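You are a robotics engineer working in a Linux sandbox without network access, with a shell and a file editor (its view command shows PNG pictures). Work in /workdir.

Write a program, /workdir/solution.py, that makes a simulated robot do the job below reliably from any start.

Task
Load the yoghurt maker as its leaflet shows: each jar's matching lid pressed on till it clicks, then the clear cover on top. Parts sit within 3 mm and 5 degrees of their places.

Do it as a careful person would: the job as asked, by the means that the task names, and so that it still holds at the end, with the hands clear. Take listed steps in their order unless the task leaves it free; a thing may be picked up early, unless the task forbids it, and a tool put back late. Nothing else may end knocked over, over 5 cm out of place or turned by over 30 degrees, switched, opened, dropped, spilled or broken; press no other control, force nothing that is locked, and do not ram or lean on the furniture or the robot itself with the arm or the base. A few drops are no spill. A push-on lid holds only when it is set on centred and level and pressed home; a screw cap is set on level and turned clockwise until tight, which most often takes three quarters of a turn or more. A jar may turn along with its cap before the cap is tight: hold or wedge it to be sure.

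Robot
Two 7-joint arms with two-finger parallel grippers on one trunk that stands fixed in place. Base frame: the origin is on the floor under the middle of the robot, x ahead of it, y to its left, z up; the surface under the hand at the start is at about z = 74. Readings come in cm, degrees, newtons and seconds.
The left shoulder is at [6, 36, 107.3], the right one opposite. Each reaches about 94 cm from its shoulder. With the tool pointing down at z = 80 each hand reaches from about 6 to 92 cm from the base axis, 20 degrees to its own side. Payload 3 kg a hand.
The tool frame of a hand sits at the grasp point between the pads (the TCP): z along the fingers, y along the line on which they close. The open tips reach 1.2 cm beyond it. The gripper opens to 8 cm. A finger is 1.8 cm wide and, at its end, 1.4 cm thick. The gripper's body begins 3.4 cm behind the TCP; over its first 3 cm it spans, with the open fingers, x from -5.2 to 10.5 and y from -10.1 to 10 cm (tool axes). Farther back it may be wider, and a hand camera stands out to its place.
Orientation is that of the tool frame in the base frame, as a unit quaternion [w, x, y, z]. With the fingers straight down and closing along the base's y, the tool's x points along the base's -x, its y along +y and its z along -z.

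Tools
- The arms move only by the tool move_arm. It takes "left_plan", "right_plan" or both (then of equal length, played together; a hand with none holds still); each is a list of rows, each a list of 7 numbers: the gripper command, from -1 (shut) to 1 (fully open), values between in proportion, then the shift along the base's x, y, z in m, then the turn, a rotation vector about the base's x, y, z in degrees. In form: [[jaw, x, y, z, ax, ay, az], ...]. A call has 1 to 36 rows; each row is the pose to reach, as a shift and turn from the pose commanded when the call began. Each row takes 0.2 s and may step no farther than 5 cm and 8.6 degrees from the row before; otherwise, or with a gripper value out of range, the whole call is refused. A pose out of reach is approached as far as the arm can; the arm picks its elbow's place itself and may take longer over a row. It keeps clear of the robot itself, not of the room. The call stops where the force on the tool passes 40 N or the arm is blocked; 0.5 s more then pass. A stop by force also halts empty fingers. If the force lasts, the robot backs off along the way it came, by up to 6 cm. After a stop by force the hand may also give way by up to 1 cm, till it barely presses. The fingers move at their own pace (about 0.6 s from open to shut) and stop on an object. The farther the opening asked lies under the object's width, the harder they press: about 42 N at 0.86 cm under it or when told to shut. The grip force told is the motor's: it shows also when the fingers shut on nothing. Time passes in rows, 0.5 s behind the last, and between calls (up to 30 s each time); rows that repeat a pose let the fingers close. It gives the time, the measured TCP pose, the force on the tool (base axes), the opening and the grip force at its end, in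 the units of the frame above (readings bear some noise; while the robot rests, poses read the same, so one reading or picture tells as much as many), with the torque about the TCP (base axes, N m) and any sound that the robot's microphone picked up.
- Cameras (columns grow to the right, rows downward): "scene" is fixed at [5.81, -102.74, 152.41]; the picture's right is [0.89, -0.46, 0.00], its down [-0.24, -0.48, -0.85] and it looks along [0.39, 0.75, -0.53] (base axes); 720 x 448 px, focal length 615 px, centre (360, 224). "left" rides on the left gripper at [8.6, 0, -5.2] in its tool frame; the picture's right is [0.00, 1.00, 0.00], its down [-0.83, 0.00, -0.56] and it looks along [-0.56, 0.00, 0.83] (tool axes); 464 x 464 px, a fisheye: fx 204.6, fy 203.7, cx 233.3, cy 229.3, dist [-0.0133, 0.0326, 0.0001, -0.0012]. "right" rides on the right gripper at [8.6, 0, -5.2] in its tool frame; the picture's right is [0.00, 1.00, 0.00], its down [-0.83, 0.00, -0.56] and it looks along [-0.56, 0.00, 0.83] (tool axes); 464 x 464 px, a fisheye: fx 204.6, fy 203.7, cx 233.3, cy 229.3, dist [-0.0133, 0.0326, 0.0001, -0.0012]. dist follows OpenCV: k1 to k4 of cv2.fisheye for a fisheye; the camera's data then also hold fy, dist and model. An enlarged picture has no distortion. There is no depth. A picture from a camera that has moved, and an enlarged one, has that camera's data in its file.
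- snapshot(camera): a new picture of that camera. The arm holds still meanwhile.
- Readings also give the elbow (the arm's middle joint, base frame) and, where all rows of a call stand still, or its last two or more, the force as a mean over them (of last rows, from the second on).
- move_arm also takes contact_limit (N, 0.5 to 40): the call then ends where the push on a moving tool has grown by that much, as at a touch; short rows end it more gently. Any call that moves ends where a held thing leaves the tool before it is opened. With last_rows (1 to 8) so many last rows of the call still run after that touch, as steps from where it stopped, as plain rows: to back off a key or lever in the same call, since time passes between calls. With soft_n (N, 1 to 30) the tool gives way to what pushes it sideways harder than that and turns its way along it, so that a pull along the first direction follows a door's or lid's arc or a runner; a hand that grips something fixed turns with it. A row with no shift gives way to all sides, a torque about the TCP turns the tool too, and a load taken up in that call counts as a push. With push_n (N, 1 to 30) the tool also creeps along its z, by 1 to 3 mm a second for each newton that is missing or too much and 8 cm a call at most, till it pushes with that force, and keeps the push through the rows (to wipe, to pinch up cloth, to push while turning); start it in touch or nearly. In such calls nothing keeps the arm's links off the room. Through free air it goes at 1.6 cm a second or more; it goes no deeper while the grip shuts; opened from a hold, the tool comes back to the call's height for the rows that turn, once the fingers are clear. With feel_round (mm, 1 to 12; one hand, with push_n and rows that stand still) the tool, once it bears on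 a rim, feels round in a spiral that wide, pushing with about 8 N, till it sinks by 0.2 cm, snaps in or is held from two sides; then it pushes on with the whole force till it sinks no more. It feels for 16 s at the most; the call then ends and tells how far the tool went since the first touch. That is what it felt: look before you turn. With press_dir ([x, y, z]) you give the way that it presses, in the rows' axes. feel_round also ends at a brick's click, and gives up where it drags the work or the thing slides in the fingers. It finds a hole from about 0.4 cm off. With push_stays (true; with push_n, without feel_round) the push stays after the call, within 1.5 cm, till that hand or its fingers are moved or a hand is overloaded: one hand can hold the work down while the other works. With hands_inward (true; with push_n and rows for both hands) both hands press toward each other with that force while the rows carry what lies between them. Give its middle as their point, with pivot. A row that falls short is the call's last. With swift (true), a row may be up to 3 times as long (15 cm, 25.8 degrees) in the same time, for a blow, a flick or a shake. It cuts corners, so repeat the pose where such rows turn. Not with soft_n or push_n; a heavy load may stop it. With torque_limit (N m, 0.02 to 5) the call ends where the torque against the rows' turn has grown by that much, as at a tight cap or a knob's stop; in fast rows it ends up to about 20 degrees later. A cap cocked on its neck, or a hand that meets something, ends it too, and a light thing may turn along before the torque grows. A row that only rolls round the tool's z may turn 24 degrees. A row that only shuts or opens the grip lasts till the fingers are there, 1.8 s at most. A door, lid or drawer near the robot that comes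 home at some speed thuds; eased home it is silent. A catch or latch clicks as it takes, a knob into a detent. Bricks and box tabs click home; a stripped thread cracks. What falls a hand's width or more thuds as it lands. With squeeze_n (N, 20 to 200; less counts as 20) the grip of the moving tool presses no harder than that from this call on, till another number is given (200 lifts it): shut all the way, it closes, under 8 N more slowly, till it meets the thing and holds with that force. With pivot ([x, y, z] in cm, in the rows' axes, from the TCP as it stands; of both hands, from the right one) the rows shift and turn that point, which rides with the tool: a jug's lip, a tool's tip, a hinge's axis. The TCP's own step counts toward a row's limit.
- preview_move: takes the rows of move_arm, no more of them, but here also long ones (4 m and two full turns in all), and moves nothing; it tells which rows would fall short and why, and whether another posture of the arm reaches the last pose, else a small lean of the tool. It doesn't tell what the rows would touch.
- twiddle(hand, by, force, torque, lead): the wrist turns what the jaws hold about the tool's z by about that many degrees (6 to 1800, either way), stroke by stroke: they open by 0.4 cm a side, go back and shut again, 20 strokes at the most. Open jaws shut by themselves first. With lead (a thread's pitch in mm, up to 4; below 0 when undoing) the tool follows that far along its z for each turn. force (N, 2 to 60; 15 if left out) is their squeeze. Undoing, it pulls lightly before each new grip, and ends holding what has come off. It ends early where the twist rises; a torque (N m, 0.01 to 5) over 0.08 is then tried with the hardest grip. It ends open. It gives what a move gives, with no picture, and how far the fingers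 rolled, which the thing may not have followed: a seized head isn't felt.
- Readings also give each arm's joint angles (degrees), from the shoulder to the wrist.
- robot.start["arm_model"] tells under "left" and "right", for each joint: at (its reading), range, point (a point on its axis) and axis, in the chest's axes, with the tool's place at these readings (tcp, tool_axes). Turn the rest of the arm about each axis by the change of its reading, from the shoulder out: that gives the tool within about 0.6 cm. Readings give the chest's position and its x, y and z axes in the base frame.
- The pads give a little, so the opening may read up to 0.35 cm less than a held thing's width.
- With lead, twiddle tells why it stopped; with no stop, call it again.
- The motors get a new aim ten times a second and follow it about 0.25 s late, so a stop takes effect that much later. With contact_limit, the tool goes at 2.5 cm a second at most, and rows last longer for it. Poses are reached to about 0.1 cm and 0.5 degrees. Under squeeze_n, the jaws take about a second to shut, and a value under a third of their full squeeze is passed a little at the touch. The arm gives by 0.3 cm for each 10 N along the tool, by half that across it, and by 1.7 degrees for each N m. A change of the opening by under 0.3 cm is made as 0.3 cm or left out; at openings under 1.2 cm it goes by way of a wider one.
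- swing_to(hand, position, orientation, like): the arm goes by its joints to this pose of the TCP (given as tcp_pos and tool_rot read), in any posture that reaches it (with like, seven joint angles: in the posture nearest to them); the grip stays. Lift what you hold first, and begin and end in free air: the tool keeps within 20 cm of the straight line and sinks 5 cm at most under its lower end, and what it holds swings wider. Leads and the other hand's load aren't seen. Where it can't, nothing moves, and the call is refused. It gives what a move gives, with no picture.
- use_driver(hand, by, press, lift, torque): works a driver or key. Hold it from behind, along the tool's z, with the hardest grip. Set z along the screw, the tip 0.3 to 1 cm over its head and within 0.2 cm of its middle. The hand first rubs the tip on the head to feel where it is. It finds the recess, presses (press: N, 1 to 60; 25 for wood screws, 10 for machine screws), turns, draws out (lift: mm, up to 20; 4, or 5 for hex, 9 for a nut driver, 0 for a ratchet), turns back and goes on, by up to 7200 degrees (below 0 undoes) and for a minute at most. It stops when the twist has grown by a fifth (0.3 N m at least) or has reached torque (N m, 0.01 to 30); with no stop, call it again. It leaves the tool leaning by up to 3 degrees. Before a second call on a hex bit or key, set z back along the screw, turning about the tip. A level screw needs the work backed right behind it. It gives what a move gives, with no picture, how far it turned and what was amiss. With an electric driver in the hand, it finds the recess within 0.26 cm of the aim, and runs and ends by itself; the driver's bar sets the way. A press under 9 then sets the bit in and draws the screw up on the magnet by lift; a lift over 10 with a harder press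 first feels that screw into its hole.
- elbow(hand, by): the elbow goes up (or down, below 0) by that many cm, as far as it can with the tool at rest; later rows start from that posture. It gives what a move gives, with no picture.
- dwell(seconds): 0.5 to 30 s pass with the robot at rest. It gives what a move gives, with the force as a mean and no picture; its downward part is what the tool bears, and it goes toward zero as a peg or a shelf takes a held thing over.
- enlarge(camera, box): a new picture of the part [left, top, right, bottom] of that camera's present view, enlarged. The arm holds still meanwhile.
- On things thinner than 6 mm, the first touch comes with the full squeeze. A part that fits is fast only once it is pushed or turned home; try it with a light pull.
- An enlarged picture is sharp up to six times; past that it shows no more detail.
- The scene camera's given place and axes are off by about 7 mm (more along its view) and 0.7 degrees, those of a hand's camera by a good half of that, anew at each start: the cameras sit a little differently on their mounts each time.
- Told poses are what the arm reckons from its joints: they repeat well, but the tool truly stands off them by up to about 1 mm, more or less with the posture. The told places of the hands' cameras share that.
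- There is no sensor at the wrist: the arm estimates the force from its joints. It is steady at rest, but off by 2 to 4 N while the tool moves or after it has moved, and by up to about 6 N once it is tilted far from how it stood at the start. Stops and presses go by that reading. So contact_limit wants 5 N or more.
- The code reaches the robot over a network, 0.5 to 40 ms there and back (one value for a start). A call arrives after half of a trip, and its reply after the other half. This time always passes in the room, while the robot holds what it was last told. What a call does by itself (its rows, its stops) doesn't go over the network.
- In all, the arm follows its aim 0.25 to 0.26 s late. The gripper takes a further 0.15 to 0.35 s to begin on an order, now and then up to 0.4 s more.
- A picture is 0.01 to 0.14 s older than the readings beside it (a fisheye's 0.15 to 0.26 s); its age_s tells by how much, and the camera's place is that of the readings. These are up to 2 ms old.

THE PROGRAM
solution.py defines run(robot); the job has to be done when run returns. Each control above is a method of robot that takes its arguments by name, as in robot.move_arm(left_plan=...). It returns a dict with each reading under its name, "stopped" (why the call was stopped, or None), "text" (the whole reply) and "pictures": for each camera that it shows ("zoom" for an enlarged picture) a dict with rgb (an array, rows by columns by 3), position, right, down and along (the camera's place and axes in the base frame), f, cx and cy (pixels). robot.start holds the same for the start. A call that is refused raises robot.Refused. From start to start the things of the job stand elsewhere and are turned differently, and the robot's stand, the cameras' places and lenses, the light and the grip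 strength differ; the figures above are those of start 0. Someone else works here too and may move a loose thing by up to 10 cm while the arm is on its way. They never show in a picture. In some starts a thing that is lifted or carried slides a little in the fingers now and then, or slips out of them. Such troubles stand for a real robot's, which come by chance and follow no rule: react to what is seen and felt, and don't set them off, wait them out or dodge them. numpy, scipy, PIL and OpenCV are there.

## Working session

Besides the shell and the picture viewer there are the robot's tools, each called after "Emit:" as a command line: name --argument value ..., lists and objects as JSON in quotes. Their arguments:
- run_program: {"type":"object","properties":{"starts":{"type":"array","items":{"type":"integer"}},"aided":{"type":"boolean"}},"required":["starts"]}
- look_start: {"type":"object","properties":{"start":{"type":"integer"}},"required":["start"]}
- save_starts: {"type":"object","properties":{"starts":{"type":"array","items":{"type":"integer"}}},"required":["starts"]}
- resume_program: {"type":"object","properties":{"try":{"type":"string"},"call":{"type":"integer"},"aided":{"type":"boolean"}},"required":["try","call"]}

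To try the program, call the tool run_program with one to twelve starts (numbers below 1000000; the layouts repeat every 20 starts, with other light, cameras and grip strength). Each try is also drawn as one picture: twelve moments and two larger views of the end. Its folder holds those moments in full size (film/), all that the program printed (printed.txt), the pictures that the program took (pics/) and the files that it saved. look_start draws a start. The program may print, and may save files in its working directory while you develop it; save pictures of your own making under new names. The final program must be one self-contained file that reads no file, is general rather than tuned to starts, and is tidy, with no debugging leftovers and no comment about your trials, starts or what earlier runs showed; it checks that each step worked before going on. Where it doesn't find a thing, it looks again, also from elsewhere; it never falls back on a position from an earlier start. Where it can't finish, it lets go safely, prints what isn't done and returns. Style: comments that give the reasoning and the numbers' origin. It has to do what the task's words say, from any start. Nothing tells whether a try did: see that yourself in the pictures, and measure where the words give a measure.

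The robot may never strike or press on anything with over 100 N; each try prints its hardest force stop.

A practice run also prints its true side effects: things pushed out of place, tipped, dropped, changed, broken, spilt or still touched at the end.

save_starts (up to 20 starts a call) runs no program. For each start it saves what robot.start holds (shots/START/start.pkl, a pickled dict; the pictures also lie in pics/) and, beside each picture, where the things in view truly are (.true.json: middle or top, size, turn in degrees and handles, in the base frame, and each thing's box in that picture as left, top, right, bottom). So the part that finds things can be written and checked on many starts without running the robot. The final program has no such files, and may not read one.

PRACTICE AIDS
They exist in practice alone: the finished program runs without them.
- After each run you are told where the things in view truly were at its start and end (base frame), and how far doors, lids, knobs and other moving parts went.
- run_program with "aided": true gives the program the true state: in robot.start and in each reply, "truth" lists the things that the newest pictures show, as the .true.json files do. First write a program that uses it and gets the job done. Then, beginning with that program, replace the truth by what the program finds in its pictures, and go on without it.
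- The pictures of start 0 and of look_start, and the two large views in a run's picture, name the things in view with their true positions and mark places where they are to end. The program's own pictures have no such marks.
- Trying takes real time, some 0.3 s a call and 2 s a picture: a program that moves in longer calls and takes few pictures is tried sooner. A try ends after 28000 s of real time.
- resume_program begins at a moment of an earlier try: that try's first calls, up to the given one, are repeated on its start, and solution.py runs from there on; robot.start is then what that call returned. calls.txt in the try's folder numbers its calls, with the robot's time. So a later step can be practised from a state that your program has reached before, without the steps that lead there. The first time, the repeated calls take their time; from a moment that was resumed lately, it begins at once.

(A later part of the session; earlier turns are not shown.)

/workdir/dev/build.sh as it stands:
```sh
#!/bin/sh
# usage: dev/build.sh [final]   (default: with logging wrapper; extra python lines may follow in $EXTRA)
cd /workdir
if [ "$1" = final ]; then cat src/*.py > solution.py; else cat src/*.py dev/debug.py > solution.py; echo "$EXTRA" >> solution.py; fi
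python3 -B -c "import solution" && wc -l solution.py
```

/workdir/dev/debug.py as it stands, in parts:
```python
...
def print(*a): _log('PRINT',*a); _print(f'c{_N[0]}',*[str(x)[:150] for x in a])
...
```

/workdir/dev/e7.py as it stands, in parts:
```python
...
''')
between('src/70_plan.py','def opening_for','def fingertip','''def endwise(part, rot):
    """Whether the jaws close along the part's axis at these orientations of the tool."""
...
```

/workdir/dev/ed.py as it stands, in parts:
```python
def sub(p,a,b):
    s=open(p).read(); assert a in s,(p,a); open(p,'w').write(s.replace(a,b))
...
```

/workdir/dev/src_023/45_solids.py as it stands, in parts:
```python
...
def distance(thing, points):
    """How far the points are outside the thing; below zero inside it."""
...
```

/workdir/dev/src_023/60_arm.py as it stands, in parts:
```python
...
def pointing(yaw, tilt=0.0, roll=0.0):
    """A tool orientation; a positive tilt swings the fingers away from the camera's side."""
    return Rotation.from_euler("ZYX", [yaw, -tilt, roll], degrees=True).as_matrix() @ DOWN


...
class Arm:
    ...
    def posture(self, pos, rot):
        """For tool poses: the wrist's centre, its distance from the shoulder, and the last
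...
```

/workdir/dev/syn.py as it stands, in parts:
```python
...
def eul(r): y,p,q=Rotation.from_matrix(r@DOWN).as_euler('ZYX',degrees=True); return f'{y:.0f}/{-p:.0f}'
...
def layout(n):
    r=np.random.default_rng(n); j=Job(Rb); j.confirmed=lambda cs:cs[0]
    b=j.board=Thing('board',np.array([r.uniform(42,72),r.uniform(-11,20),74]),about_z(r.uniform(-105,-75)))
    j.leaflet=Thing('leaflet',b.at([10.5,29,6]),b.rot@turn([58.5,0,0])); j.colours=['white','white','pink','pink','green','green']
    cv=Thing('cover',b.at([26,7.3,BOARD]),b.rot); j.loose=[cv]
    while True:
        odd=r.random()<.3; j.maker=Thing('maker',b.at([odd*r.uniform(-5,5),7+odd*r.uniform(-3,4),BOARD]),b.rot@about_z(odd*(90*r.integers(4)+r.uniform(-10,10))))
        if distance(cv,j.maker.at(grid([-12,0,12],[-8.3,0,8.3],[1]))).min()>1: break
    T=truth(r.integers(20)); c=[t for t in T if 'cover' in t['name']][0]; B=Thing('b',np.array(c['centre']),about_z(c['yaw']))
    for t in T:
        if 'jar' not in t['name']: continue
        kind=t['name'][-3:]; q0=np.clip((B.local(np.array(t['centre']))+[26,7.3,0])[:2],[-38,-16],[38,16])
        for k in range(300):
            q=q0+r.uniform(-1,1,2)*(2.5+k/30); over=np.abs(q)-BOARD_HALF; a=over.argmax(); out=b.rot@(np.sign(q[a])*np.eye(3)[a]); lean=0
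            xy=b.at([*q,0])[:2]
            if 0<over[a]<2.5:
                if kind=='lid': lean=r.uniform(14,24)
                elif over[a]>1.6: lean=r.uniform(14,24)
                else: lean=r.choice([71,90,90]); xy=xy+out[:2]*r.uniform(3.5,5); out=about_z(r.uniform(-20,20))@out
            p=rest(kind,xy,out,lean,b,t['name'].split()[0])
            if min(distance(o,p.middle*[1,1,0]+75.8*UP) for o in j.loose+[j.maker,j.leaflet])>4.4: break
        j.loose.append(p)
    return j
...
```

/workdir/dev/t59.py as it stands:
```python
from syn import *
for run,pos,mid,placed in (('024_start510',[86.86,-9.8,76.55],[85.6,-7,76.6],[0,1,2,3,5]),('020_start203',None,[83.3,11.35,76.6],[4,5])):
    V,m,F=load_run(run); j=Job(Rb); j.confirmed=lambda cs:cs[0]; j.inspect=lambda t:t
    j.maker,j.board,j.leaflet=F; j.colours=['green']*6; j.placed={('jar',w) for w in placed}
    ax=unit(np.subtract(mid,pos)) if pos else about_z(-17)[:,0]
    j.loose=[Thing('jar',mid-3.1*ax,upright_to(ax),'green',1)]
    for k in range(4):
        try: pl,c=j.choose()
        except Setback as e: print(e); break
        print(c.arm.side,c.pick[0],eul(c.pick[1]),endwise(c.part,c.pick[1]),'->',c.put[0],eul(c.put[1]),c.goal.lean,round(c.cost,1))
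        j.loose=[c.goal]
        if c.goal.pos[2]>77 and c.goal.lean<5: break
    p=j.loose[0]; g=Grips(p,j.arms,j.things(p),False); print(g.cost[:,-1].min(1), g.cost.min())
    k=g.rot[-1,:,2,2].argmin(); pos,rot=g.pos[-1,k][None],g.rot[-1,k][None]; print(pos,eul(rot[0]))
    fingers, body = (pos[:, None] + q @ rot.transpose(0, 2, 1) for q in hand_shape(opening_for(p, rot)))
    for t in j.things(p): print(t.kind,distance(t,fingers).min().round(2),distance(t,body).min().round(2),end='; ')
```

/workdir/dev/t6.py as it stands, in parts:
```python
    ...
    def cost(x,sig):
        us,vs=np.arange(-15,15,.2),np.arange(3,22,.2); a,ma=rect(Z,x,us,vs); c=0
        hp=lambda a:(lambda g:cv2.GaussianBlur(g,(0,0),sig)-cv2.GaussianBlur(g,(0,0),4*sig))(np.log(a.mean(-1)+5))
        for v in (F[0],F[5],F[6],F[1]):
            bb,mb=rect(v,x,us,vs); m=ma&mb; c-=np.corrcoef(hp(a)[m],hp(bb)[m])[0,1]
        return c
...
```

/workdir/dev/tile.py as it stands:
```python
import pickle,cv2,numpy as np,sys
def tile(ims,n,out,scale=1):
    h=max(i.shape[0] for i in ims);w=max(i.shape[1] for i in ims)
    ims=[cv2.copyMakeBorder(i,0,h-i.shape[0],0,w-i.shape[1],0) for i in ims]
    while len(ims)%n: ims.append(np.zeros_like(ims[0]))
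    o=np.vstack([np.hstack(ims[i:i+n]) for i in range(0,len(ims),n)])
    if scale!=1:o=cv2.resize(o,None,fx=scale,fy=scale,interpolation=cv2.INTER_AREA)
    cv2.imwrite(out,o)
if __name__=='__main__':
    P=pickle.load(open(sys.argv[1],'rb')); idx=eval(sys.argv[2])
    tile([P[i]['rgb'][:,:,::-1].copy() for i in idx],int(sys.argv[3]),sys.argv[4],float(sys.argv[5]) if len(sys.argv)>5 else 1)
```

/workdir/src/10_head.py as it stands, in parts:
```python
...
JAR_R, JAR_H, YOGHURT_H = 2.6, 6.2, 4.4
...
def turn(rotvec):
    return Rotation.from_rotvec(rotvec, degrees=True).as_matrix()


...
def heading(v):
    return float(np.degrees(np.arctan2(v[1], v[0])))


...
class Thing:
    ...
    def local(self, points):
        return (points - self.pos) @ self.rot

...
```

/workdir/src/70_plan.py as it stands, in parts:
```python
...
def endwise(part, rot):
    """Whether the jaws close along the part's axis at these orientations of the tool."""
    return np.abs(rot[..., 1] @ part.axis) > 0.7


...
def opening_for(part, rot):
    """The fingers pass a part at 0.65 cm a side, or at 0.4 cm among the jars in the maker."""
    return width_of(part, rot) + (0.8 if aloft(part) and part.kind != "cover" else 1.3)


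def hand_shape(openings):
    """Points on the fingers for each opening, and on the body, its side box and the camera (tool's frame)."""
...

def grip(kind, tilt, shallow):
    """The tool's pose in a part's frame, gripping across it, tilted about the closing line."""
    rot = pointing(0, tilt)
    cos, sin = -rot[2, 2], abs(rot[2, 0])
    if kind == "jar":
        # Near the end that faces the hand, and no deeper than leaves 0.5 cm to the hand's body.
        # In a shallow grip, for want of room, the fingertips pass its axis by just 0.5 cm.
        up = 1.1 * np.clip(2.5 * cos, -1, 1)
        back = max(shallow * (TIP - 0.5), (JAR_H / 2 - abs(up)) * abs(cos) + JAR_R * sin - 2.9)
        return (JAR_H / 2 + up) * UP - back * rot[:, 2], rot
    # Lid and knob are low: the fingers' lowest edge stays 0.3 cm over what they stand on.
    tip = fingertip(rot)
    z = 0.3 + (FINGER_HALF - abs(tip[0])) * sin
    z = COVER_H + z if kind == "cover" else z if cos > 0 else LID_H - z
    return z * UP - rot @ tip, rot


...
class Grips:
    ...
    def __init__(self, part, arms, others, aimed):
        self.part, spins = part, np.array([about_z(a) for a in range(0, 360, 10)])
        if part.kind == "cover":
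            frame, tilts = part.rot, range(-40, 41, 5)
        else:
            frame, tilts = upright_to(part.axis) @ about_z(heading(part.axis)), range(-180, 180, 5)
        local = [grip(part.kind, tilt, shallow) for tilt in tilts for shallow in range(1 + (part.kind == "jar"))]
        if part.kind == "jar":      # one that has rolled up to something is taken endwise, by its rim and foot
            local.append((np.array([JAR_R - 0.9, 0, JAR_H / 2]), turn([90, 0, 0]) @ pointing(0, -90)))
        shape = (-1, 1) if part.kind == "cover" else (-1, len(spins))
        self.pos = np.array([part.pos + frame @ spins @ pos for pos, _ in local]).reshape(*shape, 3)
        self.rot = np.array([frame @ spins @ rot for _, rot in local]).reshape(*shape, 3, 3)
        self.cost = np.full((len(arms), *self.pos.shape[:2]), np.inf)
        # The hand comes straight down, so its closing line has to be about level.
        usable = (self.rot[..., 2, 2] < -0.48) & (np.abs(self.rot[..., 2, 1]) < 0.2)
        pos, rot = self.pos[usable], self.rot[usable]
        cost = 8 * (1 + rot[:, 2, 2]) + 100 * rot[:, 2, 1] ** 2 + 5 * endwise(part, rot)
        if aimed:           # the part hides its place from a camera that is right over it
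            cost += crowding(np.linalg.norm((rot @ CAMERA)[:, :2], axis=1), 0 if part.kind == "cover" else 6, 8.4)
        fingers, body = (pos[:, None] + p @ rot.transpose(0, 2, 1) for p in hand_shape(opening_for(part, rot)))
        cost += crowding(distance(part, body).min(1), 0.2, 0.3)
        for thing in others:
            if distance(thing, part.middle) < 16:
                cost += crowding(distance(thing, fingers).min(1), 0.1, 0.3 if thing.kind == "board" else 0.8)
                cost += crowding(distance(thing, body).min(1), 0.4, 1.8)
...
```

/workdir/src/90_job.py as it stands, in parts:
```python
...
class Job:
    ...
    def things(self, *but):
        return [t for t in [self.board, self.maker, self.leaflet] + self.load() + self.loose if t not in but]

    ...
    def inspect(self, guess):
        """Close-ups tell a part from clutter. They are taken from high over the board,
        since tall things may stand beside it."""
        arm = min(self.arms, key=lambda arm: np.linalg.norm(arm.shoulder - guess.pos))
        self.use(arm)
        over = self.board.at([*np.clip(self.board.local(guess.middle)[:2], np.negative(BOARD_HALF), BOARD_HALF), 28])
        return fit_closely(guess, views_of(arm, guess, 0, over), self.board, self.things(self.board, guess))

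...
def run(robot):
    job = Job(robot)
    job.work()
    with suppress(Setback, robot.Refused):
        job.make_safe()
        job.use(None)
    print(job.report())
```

```bash
cd /workdir && PYTHONPATH=dev python3 - <<'E'
from ed import *
import inspect,ed
print(inspect.getsource(ed))
E
cat dev/lib.py; cat dev/debug.py; sed -i 's/j.confirmed=lambda cs:cs\[0\]$/j.confirmed=lambda cs:cs[0]; j.inspect=lambda t:replace(t,score=1.0)/' dev/syn.py; grep -n inspect dev/syn.py
```

```text
def sub(p,a,b):
    s=open(p).read(); assert a in s,(p,a); open(p,'w').write(s.replace(a,b))
def between(p,a,b,new):
    s=open(p).read(); i=s.index(a); j=s.index(b,i) if b else len(s); open(p,'w').write(s[:i]+new+s[j:])

import glob,pickle,time,sys,json,os
sys.path.insert(0,'/workdir/dev')
for _f in sorted(glob.glob('/workdir/src/*.py')): exec(compile(open(_f).read(),_f,'exec'))
from tile import tile
np.set_printoptions(precision=2,suppress=True,linewidth=170)
def load(run):
    P=pickle.load(open(run+'/pics.pkl','rb')); m={k:Calibration() for k in('left','right','scene')}; V=[]
    for p in P:
        if 'state' in p:
            st=p['state']; d={h:np.linalg.norm(p['position']-st[h+'_tcp_pos']) for h in HANDS}; h=min(d,key=d.get)
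            if d[h]>15: v=View(p,m['scene']); h='scene'
            else:
                q=st[h+'_tool_rot']; v=View(p,m[h],Rotation.from_quat([*q[1:],q[0]]).as_matrix(),st[h+'_finger_gap']); v.tcp=np.array(st[h+'_tcp_pos'])
        else:
            h=p['hand']
            if 'jpg' in p['pic']: p['pic']['rgb']=cv2.imdecode(p['pic']['jpg'],1)[...,::-1]
            v=View(p['pic'],m[h],p['tool'],p['gap'])
        v.hand=h; v.tag=p['tag']; V.append(v)
    return V,m
def dots(im,uv,col,s=1,r=12):
    for u in uv.reshape(-1,2):
        if np.all(np.abs(u)<5000): cv2.circle(im,(int(round((u[0]*s+(s-1)/2)*16)),int(round((u[1]*s+(s-1)/2)*16))),r,col,-1,cv2.LINE_AA,4)
def bgr(v,s=1,g=1): return cv2.resize(np.clip(v.rgb[:,:,::-1]*g,0,255).astype(np.uint8),None,fx=s,fy=s)
def truth(s):
    T={}
    for f in glob.glob(f'/workdir/shots/{s%20}/pics/*.true.json'):
        for t in json.load(open(f))['things']:
            if 'centre' in t: T[(t['name'],tuple(t['centre']))]=t
    return list(T.values())
def overlay(v,things,s=1,g=1.3,col=(0,0,255)):
    im=bgr(v,s,g)
    for t in things:
        if t.kind=='maker': dots(im,v.project(t.at(maker_outline(t.local(v.eye),range(6))[0])),col,s); continue
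        p,_,w=outline(t.kind,t.pos[None].astype(np.float32),t.rot[None].astype(np.float32),v.eye,0.3 if not v.fisheye else .6)
        p=p[w>0]; dots(im,v.project(p[v.sees(p)]),col,s)
    return im
def load_cal(s):
    C=pickle.load(open('dev/cal2.pkl','rb'))
    run=f'runs/009_start{s}' if s<20 else 'runs/010_start27'
    V,m=load(run)
    for h in HANDS: m[h].mount[:],m[h].cast[:]=C[s][0][h]
    return V,[v for v in V if v.tag in('sv','wide')],[Thing(*t) for t in C[s][1]],truth(s)
def tname(T,j):
    d,t=min(((np.linalg.norm(np.array(t['centre'])-j.middle),t['name']) for t in T))
    return (t[0]+('L' if 'lid' in t else 'J')+f'{d:.1f}') if d<4 and 'jar' in t else '--'
def crop(v,p,cm=6,size=170,things=()):
    u=v.project(np.array(p,float)); k=size/2/(cm*v.pixels_per_cm(np.array(p)))
    im=cv2.warpAffine(bgr(v,1,1.2),np.array([[k,0,size/2-k*u[0]],[0,k,size/2-k*u[1]]]),(size,size),flags=cv2.INTER_CUBIC)
    for t in things:
        q,_,w=outline(t.kind,t.pos[None].astype(np.float32),t.rot[None].astype(np.float32),v.eye,.5); q=q[w>0]; dots(im,(v.project(q[v.sees(q)])-u)*k+size/2,(0,0,255),1,10)
    return im
def load_run(run):
    run=sorted(glob.glob(f'/workdir/runs/*{run}'))[-1]; V,m=load(run); c,th=pickle.load(open(run+'/cal.pkl','rb'))
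    for h in HANDS: m[h].mount[:],m[h].cast[:]=c[h]
    for v,p in zip(V,pickle.load(open(run+'/pics.pkl','rb'))): v.T=Thing('tool',p['tcp'],p['tool'])
    return V,m,[Thing(*t) for t in th]


# ======================= development logging (not part of the final program)
import pickle as _pk, time as _tm, traceback as _tb
np.set_printoptions(precision=2, suppress=True, linewidth=200)
_P=[]; _L=[]; _N=[0]; _S={}
def _f(x):
    if isinstance(x,Thing): return f"<{x.name} {x.pos} lean {x.lean:.1f} yaw {heading(x.rot[:,0]):.1f} s{x.score:.2f}>"
    if isinstance(x,Carry):
        e=lambda r:(Rotation.from_matrix(r@DOWN).as_euler('ZYX',degrees=True)*[1,-1,1]).round()
        return f"<carry {x.arm.side} {x.part.name} {x.pick[0]} {e(x.pick[1])} -> {x.put[0]} {e(x.put[1])} c{x.cost:.1f}>"
    if isinstance(x,Hold): return f"<hold {_f(x.held)} gap {x.arm.gap} F{x.arm.readings[x.arm.side+'_gripper_force']}>"
    if isinstance(x,(list,tuple)): return '['+', '.join(_f(y) for y in x if not isinstance(y,View))+']'
    if isinstance(x,float): return f'{x:.2f}'
    return str(x)
def _log(*a): _L.append(f"c{_N[0]} p{len(_P)} t{_S.get('t',0):.0f} "+' '.join(_f(x) for x in a))
def _spy(owner,name,extra=None):
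    fn=owner[name] if isinstance(owner,dict) else getattr(owner,name)
    def w(*a,**k):
        r=fn(*a,**k); _log(name,r,*(extra(*a,**k) if extra else ())); return r
    owner.__setitem__(name,w) if isinstance(owner,dict) else setattr(owner,name,w)
_g=globals()
for _n in ('fit_closely','take','press','fit_maker','find_board','find_leaflet','read_leaflet','hunt','find_cover'):
    if _n in _g: _spy(_g,_n)
for _n in ('confirmed','aim'): _spy(Job,_n)
_spy(Job,'inspect',lambda s,g:['from',g])
_spy(Job,'take_stock',lambda s,*a:[s.loose,'missing',s.missing()])
_spy(Hold,'measure',lambda s:[s.held,s.now,s.arm.gap])
_ut=Arm.untwist
def _unt(s):
    q,p=s.readings[s.side+'_joint angles'],s.pos; _ut(s)
    if abs(q[2])>15 and abs(q[1])>8: _log('  untwist',s.side,np.round(q),np.round(s.readings[s.side+'_joint angles']),s.pos-p)
Arm.untwist=_unt
for _n in('lower','feel_in'): _spy(Hold,_n,lambda s,*a,**k:[s.now,s.arm.pos,s.arm.gap])
_fs=fit_standing
def fit_standing(t,views,sh):
    r=_fs(t,views,sh)
    if len(views)<=2: _log('  standing',r)
    return r
_rf=refine
def refine(t,views,*a,**k):
    r=_rf(t,views,*a,**k)
    if t.kind=='cover' and len(views)<=2: _log('  refine',r,r.middle)
    return r
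_look=Arm.look
def _lk(s,*a,**k):
    v=_look(s,*a,**k); p={k:x for k,x in v.pic.items() if k!='rgb'}
    p['jpg']=cv2.imencode('.jpg',v.pic['rgb'][...,::-1],[cv2.IMWRITE_JPEG_QUALITY,96,cv2.IMWRITE_JPEG_SAMPLING_FACTOR,cv2.IMWRITE_JPEG_SAMPLING_FACTOR_444])[1]
    _P.append(dict(pic=p,tool=v.tool,gap=v.gap,hand=s.side,tag=f'c{_N[0]}',tcp=s.pos)); return v
Arm.look=_lk
_print=print
def print(*a): _log('PRINT',*a); _print(f'c{_N[0]}',*[str(x)[:150] for x in a])
class _Robot:
    def __init__(s,r): s._r=r; s.start=r.start; s.Refused=r.Refused
    def __getattr__(s,n):
        def call(**k):
            r=getattr(s._r,n)(**k); _N[0]+=1; _S['t']=r.get('time_s',_S.get('t',0)); _S['elbow']=max(_S.get('elbow',0),r.get('left_elbow',[0,0])[1])
            if r.get('left_elbow',[0,0])[1]>42.5 and n!='preview_move' and ('left_plan' in k or k.get('hand')=='left'): _log('  elbow',n,r['left_elbow'],np.round(r['left_joint angles']),np.round(r['left_tcp_pos']))
            if r.get('stopped') or 'heard' in r['text'] or 'feel_round' in k or 'short' in r['text']:
                _log('  reply',n,(r.get('stopped') or '')[:90],[x[:200] for x in r['text'].split('\n') if any(w in x for w in('heard','felt','feel','short','first touch'))])
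            for t in r.get('truth') or []:
                key=(t['name'],tuple(t.get('centre',())),t.get('tilt'))
                if key not in _S and any(w in t['name'] for w in('jar','cover','yoghurt maker')): _S[key]=1; _log('  TRUTH',t['name'],t.get('centre'),t.get('yaw'),t.get('tilt'))
            return r
        return call
_run=run; _ji=Job.__init__
def _jinit(s,r): _ji(s,r); _S['job']=s
Job.__init__=_jinit
def run(robot):
    try: _run(_Robot(robot))
    except Exception: _log(_tb.format_exc()); _print(_tb.format_exc()[-700:])
    finally:
        j=_S['job']; _log('cpu',_tm.process_time(),'elbow',_S['elbow'])
        open('log.txt','w').write('\n'.join(_L)+'\n'); _pk.dump(_P[:280],open('pics.pkl','wb'))
        _pk.dump(({a.side:(a.calibration.mount,a.calibration.cast) for a in j.arms},[(t.kind,t.pos,t.rot) for t in(j.maker,j.board,j.leaflet) if t]),open('cal.pkl','wb'))
10:    r=np.random.default_rng(n); j=Job(Rb); j.confirmed=lambda cs:cs[0]; j.inspect=lambda t:replace(t,score=1.0)
```

```bash
cd /workdir && PYTHONPATH=dev python3 - <<'E'
from ed import *
p='src/70_plan.py'
sub(p,'''        local = [grip(part.kind, tilt, shallow) for tilt in tilts for shallow in range(1 + (part.kind == "jar"))]
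        if part.kind == "jar":      # one that has rolled up to something is taken endwise, by its rim and foot
            local.append((np.array([JAR_R - 0.9, 0, JAR_H / 2]), turn([90, 0, 0]) @ pointing(0, -90)))
''','''        local = [grip(part.kind, tilt) for tilt in tilts]
        if part.kind == "jar":      # makeshifts: shallow, or by rim and foot if it has rolled up to something
            local += [grip(part.kind, tilt, shallow=True) for tilt in tilts]
            local += [([JAR_R - 0.9, 0, JAR_H / 2], turn([a, 0, 0]) @ pointing(0, -90)) for a in (-90, 90)]
''')
sub(p,'''        if part.kind == "jar":
            self.cost[:, 1::2] += 2.5       # the shallow holds
''','''        if part.kind == "jar":
            self.cost[:, len(tilts):] += 2.5        # the makeshifts
''')
sub(p," + 5 * endwise(part, rot)"," + 3 * endwise(part, rot)")
sub(p,"def grip(kind, tilt, shallow):","def grip(kind, tilt, shallow=False):")
E
cd /workdir && PYTHONPATH=dev timeout 500 python3 dev/t59.py
```

```text
Traceback (most recent call last):
  File "/workdir/dev/t59.py", line 1, in <module>
    from syn import *
  File "/workdir/dev/syn.py", line 2, in <module>
    from lib import *
  File "/workdir/dev/lib.py", line 3, in <module>
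    for _f in sorted(glob.glob('/workdir/src/*.py')): exec(compile(open(_f).read(),_f,'exec'))
                                                      ~~~~^^^^^^^^^^^^^^^^^^^^^^^^^^^^^^^^^^^^
  File "/workdir/src/10_head.py", line 10, in <module>
    import cv2
ModuleNotFoundError: No module named 'cv2'
```

```bash
cd /workdir && echo $PYTHONPATH; timeout 500 python3 dev/t59.py
```

```text
right [85.08 -7.26 78.2 ] -156/-20 True -> [50.4 17.7 79.5] 45/-0 89.99999999999999 36.6
left [51.35 16.75 78.09] -45/-40 False -> [64.11 -7.75 81.78] 30/50 0.0 6.1
[inf inf] 0.7955748462884711
[[62.69 -7.31 80.44]] -100/-0
board -0.9 -3.6; maker -1.8 -0.04; leaflet 22.72 26.38; jar 5.32 9.92; jar 13.48 10.22; jar 11.2 3.77; jar 7.62 9.78; jar 3.96 2.82; no jar that is due was found where it can be gripped
[inf inf] inf
[[83.3  11.35 78.3 ]] -107/0
board 1.87 6.47; maker 2.08 1.79; leaflet -0.17 -2.0; jar 4.49 0.83; jar 11.75 7.21; 
```

```bash
cd /workdir && cat >> dev/t59.py <<'E'
    print(); print(j.leaflet.pos, heading(j.leaflet.rot[:,0]), j.maker.pos, j.board.pos, heading(j.board.rot[:,0]))
    for h in (-2,-1):
      for k in np.where(g.rot[h,:,2,2]<-0.6)[0]:
        pos,rot=g.pos[h,k][None],g.rot[h,k][None]
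        fingers, body = (pos[:, None] + q @ rot.transpose(0, 2, 1) for q in hand_shape(opening_for(p, rot)))
        if run[-3:]=='203': print(eul(rot[0]),[(t.kind[0],float(distance(t,fingers).min().round(2)),float(distance(t,body).min().round(2))) for t in j.things(p)],[round(float(a.posture(pos,rot)[1][0]),1) for a in j.arms])
E
timeout 500 python3 dev/t59.py | tail -30; tail -20 runs/020_start203/printed.txt
```

```text
[[62.69 -7.31 80.44]] -100/-0
board -0.9 -3.6; maker -1.8 -0.04; leaflet 22.72 26.38; jar 13.48 10.22; jar 11.2 3.77; jar 7.62 9.78; jar 3.96 2.82; jar 5.32 9.92; 
[ 90.99 -10.54  79.93] -84.75603565117316 [68.16 -0.13 75.14] [61.23  0.09 73.94] -90.5657116669719
no jar that is due was found where it can be gripped
[inf inf] inf
[[83.3  11.35 78.3 ]] -107/0
board 1.87 6.47; maker 2.08 1.79; leaflet -0.17 -2.0; jar 11.75 7.21; jar 4.49 0.83; 
[93.58 -3.31 79.98] -76.94017739126862 [70.71 -0.   75.23] [61.84  2.21 74.03] -85.28383986846387
73/-50 [('b', 1.23, 3.04), ('m', 2.82, 4.95), ('l', -1.67, -5.86), ('j', 12.53, 11.77), ('j', 5.29, 6.14)] [75.5, 98.0]
73/-40 [('b', 1.38, 3.93), ('m', 2.66, 4.28), ('l', -1.16, -4.88), ('j', 12.37, 9.82), ('j', 5.12, 4.65)] [74.6, 94.9]
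73/-30 [('b', 1.54, 4.74), ('m', 2.51, 3.6), ('l', -0.65, -3.87), ('j', 12.21, 7.83), ('j', 4.96, 3.28)] [73.8, 91.6]
73/-20 [('b', 1.7, 5.45), ('m', 2.38, 2.94), ('l', -0.39, -3.22), ('j', 12.07, 5.88), ('j', 4.81, 2.08)] [73.2, 88.4]
73/-10 [('b', 1.85, 6.03), ('m', 2.26, 2.33), ('l', -0.28, -2.59), ('j', 11.95, 4.1), ('j', 4.69, 0.75)] [72.9, 85.2]
73/-0 [('b', 1.87, 6.47), ('m', 2.08, 1.79), ('l', -0.17, -2.0), ('j', 11.75, 1.87), ('j', 4.49, -0.03)] [72.8, 82.3]
73/10 [('b', 1.71, 5.81), ('m', 1.66, 1.23), ('l', -0.05, -1.45), ('j', 11.31, 0.25), ('j', 4.04, -0.41)] [73.0, 79.7]
73/20 [('b', 1.53, 3.92), ('m', 1.29, -0.08), ('l', 0.07, -0.98), ('j', 10.91, -0.56), ('j', 3.63, -0.49)] [73.4, 77.4]
73/30 [('b', 1.36, 1.94), ('m', 0.97, -1.94), ('l', 0.19, -0.59), ('j', 10.57, -0.77), ('j', 3.27, -1.08)] [74.0, 75.7]
73/40 [('b', 1.18, -0.05), ('m', 0.71, -1.69), ('l', 0.3, -0.29), ('j', 10.3, 1.62), ('j', 2.89, -1.66)] [74.9, 74.4]
73/50 [('b', 1.0, -1.01), ('m', 0.48, -0.96), ('l', 0.19, -0.58), ('j', 9.98, 1.34), ('j', 2.56, -1.73)] [75.9, 73.6]
-107/50 [('b', 1.23, -0.8), ('m', 2.82, 4.95), ('l', -1.67, -5.86), ('j', 12.53, 14.47), ('j', 5.29, 7.81)] [75.5, 98.0]
-107/40 [('b', 1.38, 1.15), ('m', 2.66, 4.28), ('l', -1.16, -4.88), ('j', 12.37, 13.01), ('j', 5.12, 6.42)] [74.6, 94.9]
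-107/30 [('b', 1.54, 3.14), ('m', 2.51, 3.6), ('l', -0.65, -3.87), ('j', 12.21, 11.5), ('j', 4.96, 4.99)] [73.8, 91.6]
-107/20 [('b', 1.7, 5.12), ('m', 2.38, 2.94), ('l', -0.39, -3.22), ('j', 12.07, 9.99), ('j', 4.81, 3.55)] [73.2, 88.4]
-107/10 [('b', 1.85, 6.03), ('m', 2.26, 2.33), ('l', -0.28, -2.59), ('j', 11.95, 8.53), ('j', 4.69, 2.12)] [72.9, 85.2]
-107/0 [('b', 1.87, 6.47), ('m', 2.08, 1.79), ('l', -0.17, -2.0), ('j', 11.75, 7.21), ('j', 4.49, 0.83)] [72.8, 82.3]
-107/-10 [('b', 1.71, 6.03), ('m', 1.66, 1.33), ('l', -0.05, -1.45), ('j', 11.31, 6.04), ('j', 4.04, -0.04)] [73.0, 79.7]
-107/-20 [('b', 1.53, 5.45), ('m', 1.29, 0.75), ('l', 0.07, -0.98), ('j', 10.91, 4.09), ('j', 3.63, -0.57)] [73.4, 77.4]
-107/-30 [('b', 1.36, 4.74), ('m', 0.97, 0.04), ('l', 0.19, -0.59), ('j', 10.57, 2.62), ('j', 3.27, -1.08)] [74.0, 75.7]
-107/-40 [('b', 1.18, 3.45), ('m', 0.71, -0.61), ('l', 0.3, -0.29), ('j', 10.3, 1.64), ('j', 2.89, -1.66)] [74.9, 74.4]
-107/-50 [('b', 1.0, 1.96), ('m', 0.48, -1.89), ('l', 0.19, -0.58), ('j', 9.98, 0.99), ('j', 2.56, -1.73)] [75.9, 73.6]
c101 Looking again: the pink jar isn't where it was
c203 Looking again: stopped in row 7 (left hand): the held thing left the tool; the commanded pose is now the measured one
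c319 Looking again: the white jar isn't where it was
c468 Looking again: stopped in row 5 (left hand): the held thing left the tool; the commanded pose is now the measured one
c552 Looking again: no jar that is due was found where it can be gripped
c636 Looking again: no jar that is due was found where it can be gripped
c720 Looking again: no jar that is due was found where it can be gripped
c812 Looking again: the white jar isn't where it was
c897 Looking again: no jar that is due was found where it can be gripped
c981 Looking again: no jar that is due was found where it can be gripped
c984 Not done: the white jar isn't in its place; the white jar isn't in its place; the white jar isn't in its place; the white lid isn't in its place; the 
```

```bash
cd /workdir && for d in runs/019_* runs/020_* runs/022_* runs/023_*; do n=$(grep -c "left the tool" $d/printed.txt); m=$(grep -c "Looking again" $d/printed.txt); echo "$d drops=$n again=$m $(tail -1 $d/printed.txt | cut -c1-40)"; done
```

```text
runs/019_start101 drops=0 again=0 c441 Done: six jars, six clicked lids an
runs/019_start102 drops=0 again=0 c438 Done: six jars, six clicked lids an
runs/019_start103 drops=0 again=0 c498 Done: six jars, six clicked lids an
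runs/019_start104 drops=0 again=0 c474 Done: six jars, six clicked lids an
runs/019_start105 drops=0 again=1 c511 Done: six jars, six clicked lids an
runs/019_start107 drops=0 again=0 c468 Done: six jars, six clicked lids an
runs/019_start109 drops=0 again=1 c570 Done: six jars, six clicked lids an
runs/019_start111 drops=0 again=1 c493 Done: six jars, six clicked lids an
runs/019_start112 drops=1 again=1 c535 Done: six jars, six clicked lids an
runs/019_start113 drops=0 again=1 c518 Done: six jars, six clicked lids an
runs/019_start114 drops=2 again=2 c588 Done: six jars, six clicked lids an
runs/019_start118 drops=0 again=1 c541 Done: six jars, six clicked lids an
runs/020_start200 drops=0 again=0 c448 Done: six jars, six clicked lids an
runs/020_start203 drops=2 again=10 c984 Not done: the white jar isn't in it
runs/020_start204 drops=0 again=0 c438 Done: six jars, six clicked lids an
runs/020_start206 drops=0 again=1 c506 Done: six jars, six clicked lids an
runs/020_start208 drops=0 again=1 c504 Done: six jars, six clicked lids an
runs/020_start209 drops=0 again=0 c446 Done: six jars, six clicked lids an
runs/020_start210 drops=0 again=1 c506 Done: six jars, six clicked lids an
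runs/020_start212 drops=0 again=0 c467 Done: six jars, six clicked lids an
runs/020_start215 drops=0 again=1 c512 Done: six jars, six clicked lids an
runs/020_start216 drops=0 again=1 c505 Done: six jars, six clicked lids an
runs/020_start217 drops=0 again=1 c632 Done: six jars, six clicked lids an
runs/020_start219 drops=0 again=7 c841 Not done: the green lid isn't in it
runs/022_start203 drops=2 again=3 c801 Done: six jars, six clicked lids an
runs/022_start216 drops=2 again=2 c593 Done: six jars, six clicked lids an
runs/022_start217 drops=0 again=1 c490 Done: six jars, six clicked lids an
runs/022_start219 drops=0 again=7 c793 Not done: the green lid isn't in it
runs/022_start303 drops=1 again=1 c557 Done: six jars, six clicked lids an
runs/022_start307 drops=0 again=1 c531 Done: six jars, six clicked lids an
runs/022_start312 drops=0 again=0 c463 Done: six jars, six clicked lids an
runs/022_start318 drops=0 again=1 c565 Done: six jars, six clicked lids an
runs/023_start219 drops=0 again=0 c449 Done: six jars, six clicked lids an
runs/023_start400 drops=0 again=0 c448 Done: six jars, six clicked lids an
runs/023_start401 drops=1 again=2 c589 Done: six jars, six clicked lids an
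runs/023_start402 drops=0 again=0 c460 Done: six jars, six clicked lids an
runs/023_start404 drops=1 again=1 c500 Done: six jars, six clicked lids an
runs/023_start405 drops=0 again=0 c441 Done: six jars, six clicked lids an
runs/023_start406 drops=0 again=1 c501 Done: six jars, six clicked lids an
runs/023_start408 drops=0 again=1 c508 Done: six jars, six clicked lids an
runs/023_start409 drops=0 again=0 c445 Done: six jars, six clicked lids an
runs/023_start410 drops=0 again=0 c433 Done: six jars, six clicked lids an
runs/023_start411 drops=0 again=0 c443 Done: six jars, six clicked lids an
runs/023_start413 drops=0 again=0 c444 Done: six jars, six clicked lids an
```

```bash
cd /workdir && timeout 570 python3 dev/syn.py "range(0,24)"; EXTRA="$(cat dev/drops.py)
_D['FLIP']=0.4" dev/build.sh
```

```text
Counter({'j90>90': 3})
1763 solution.py
```

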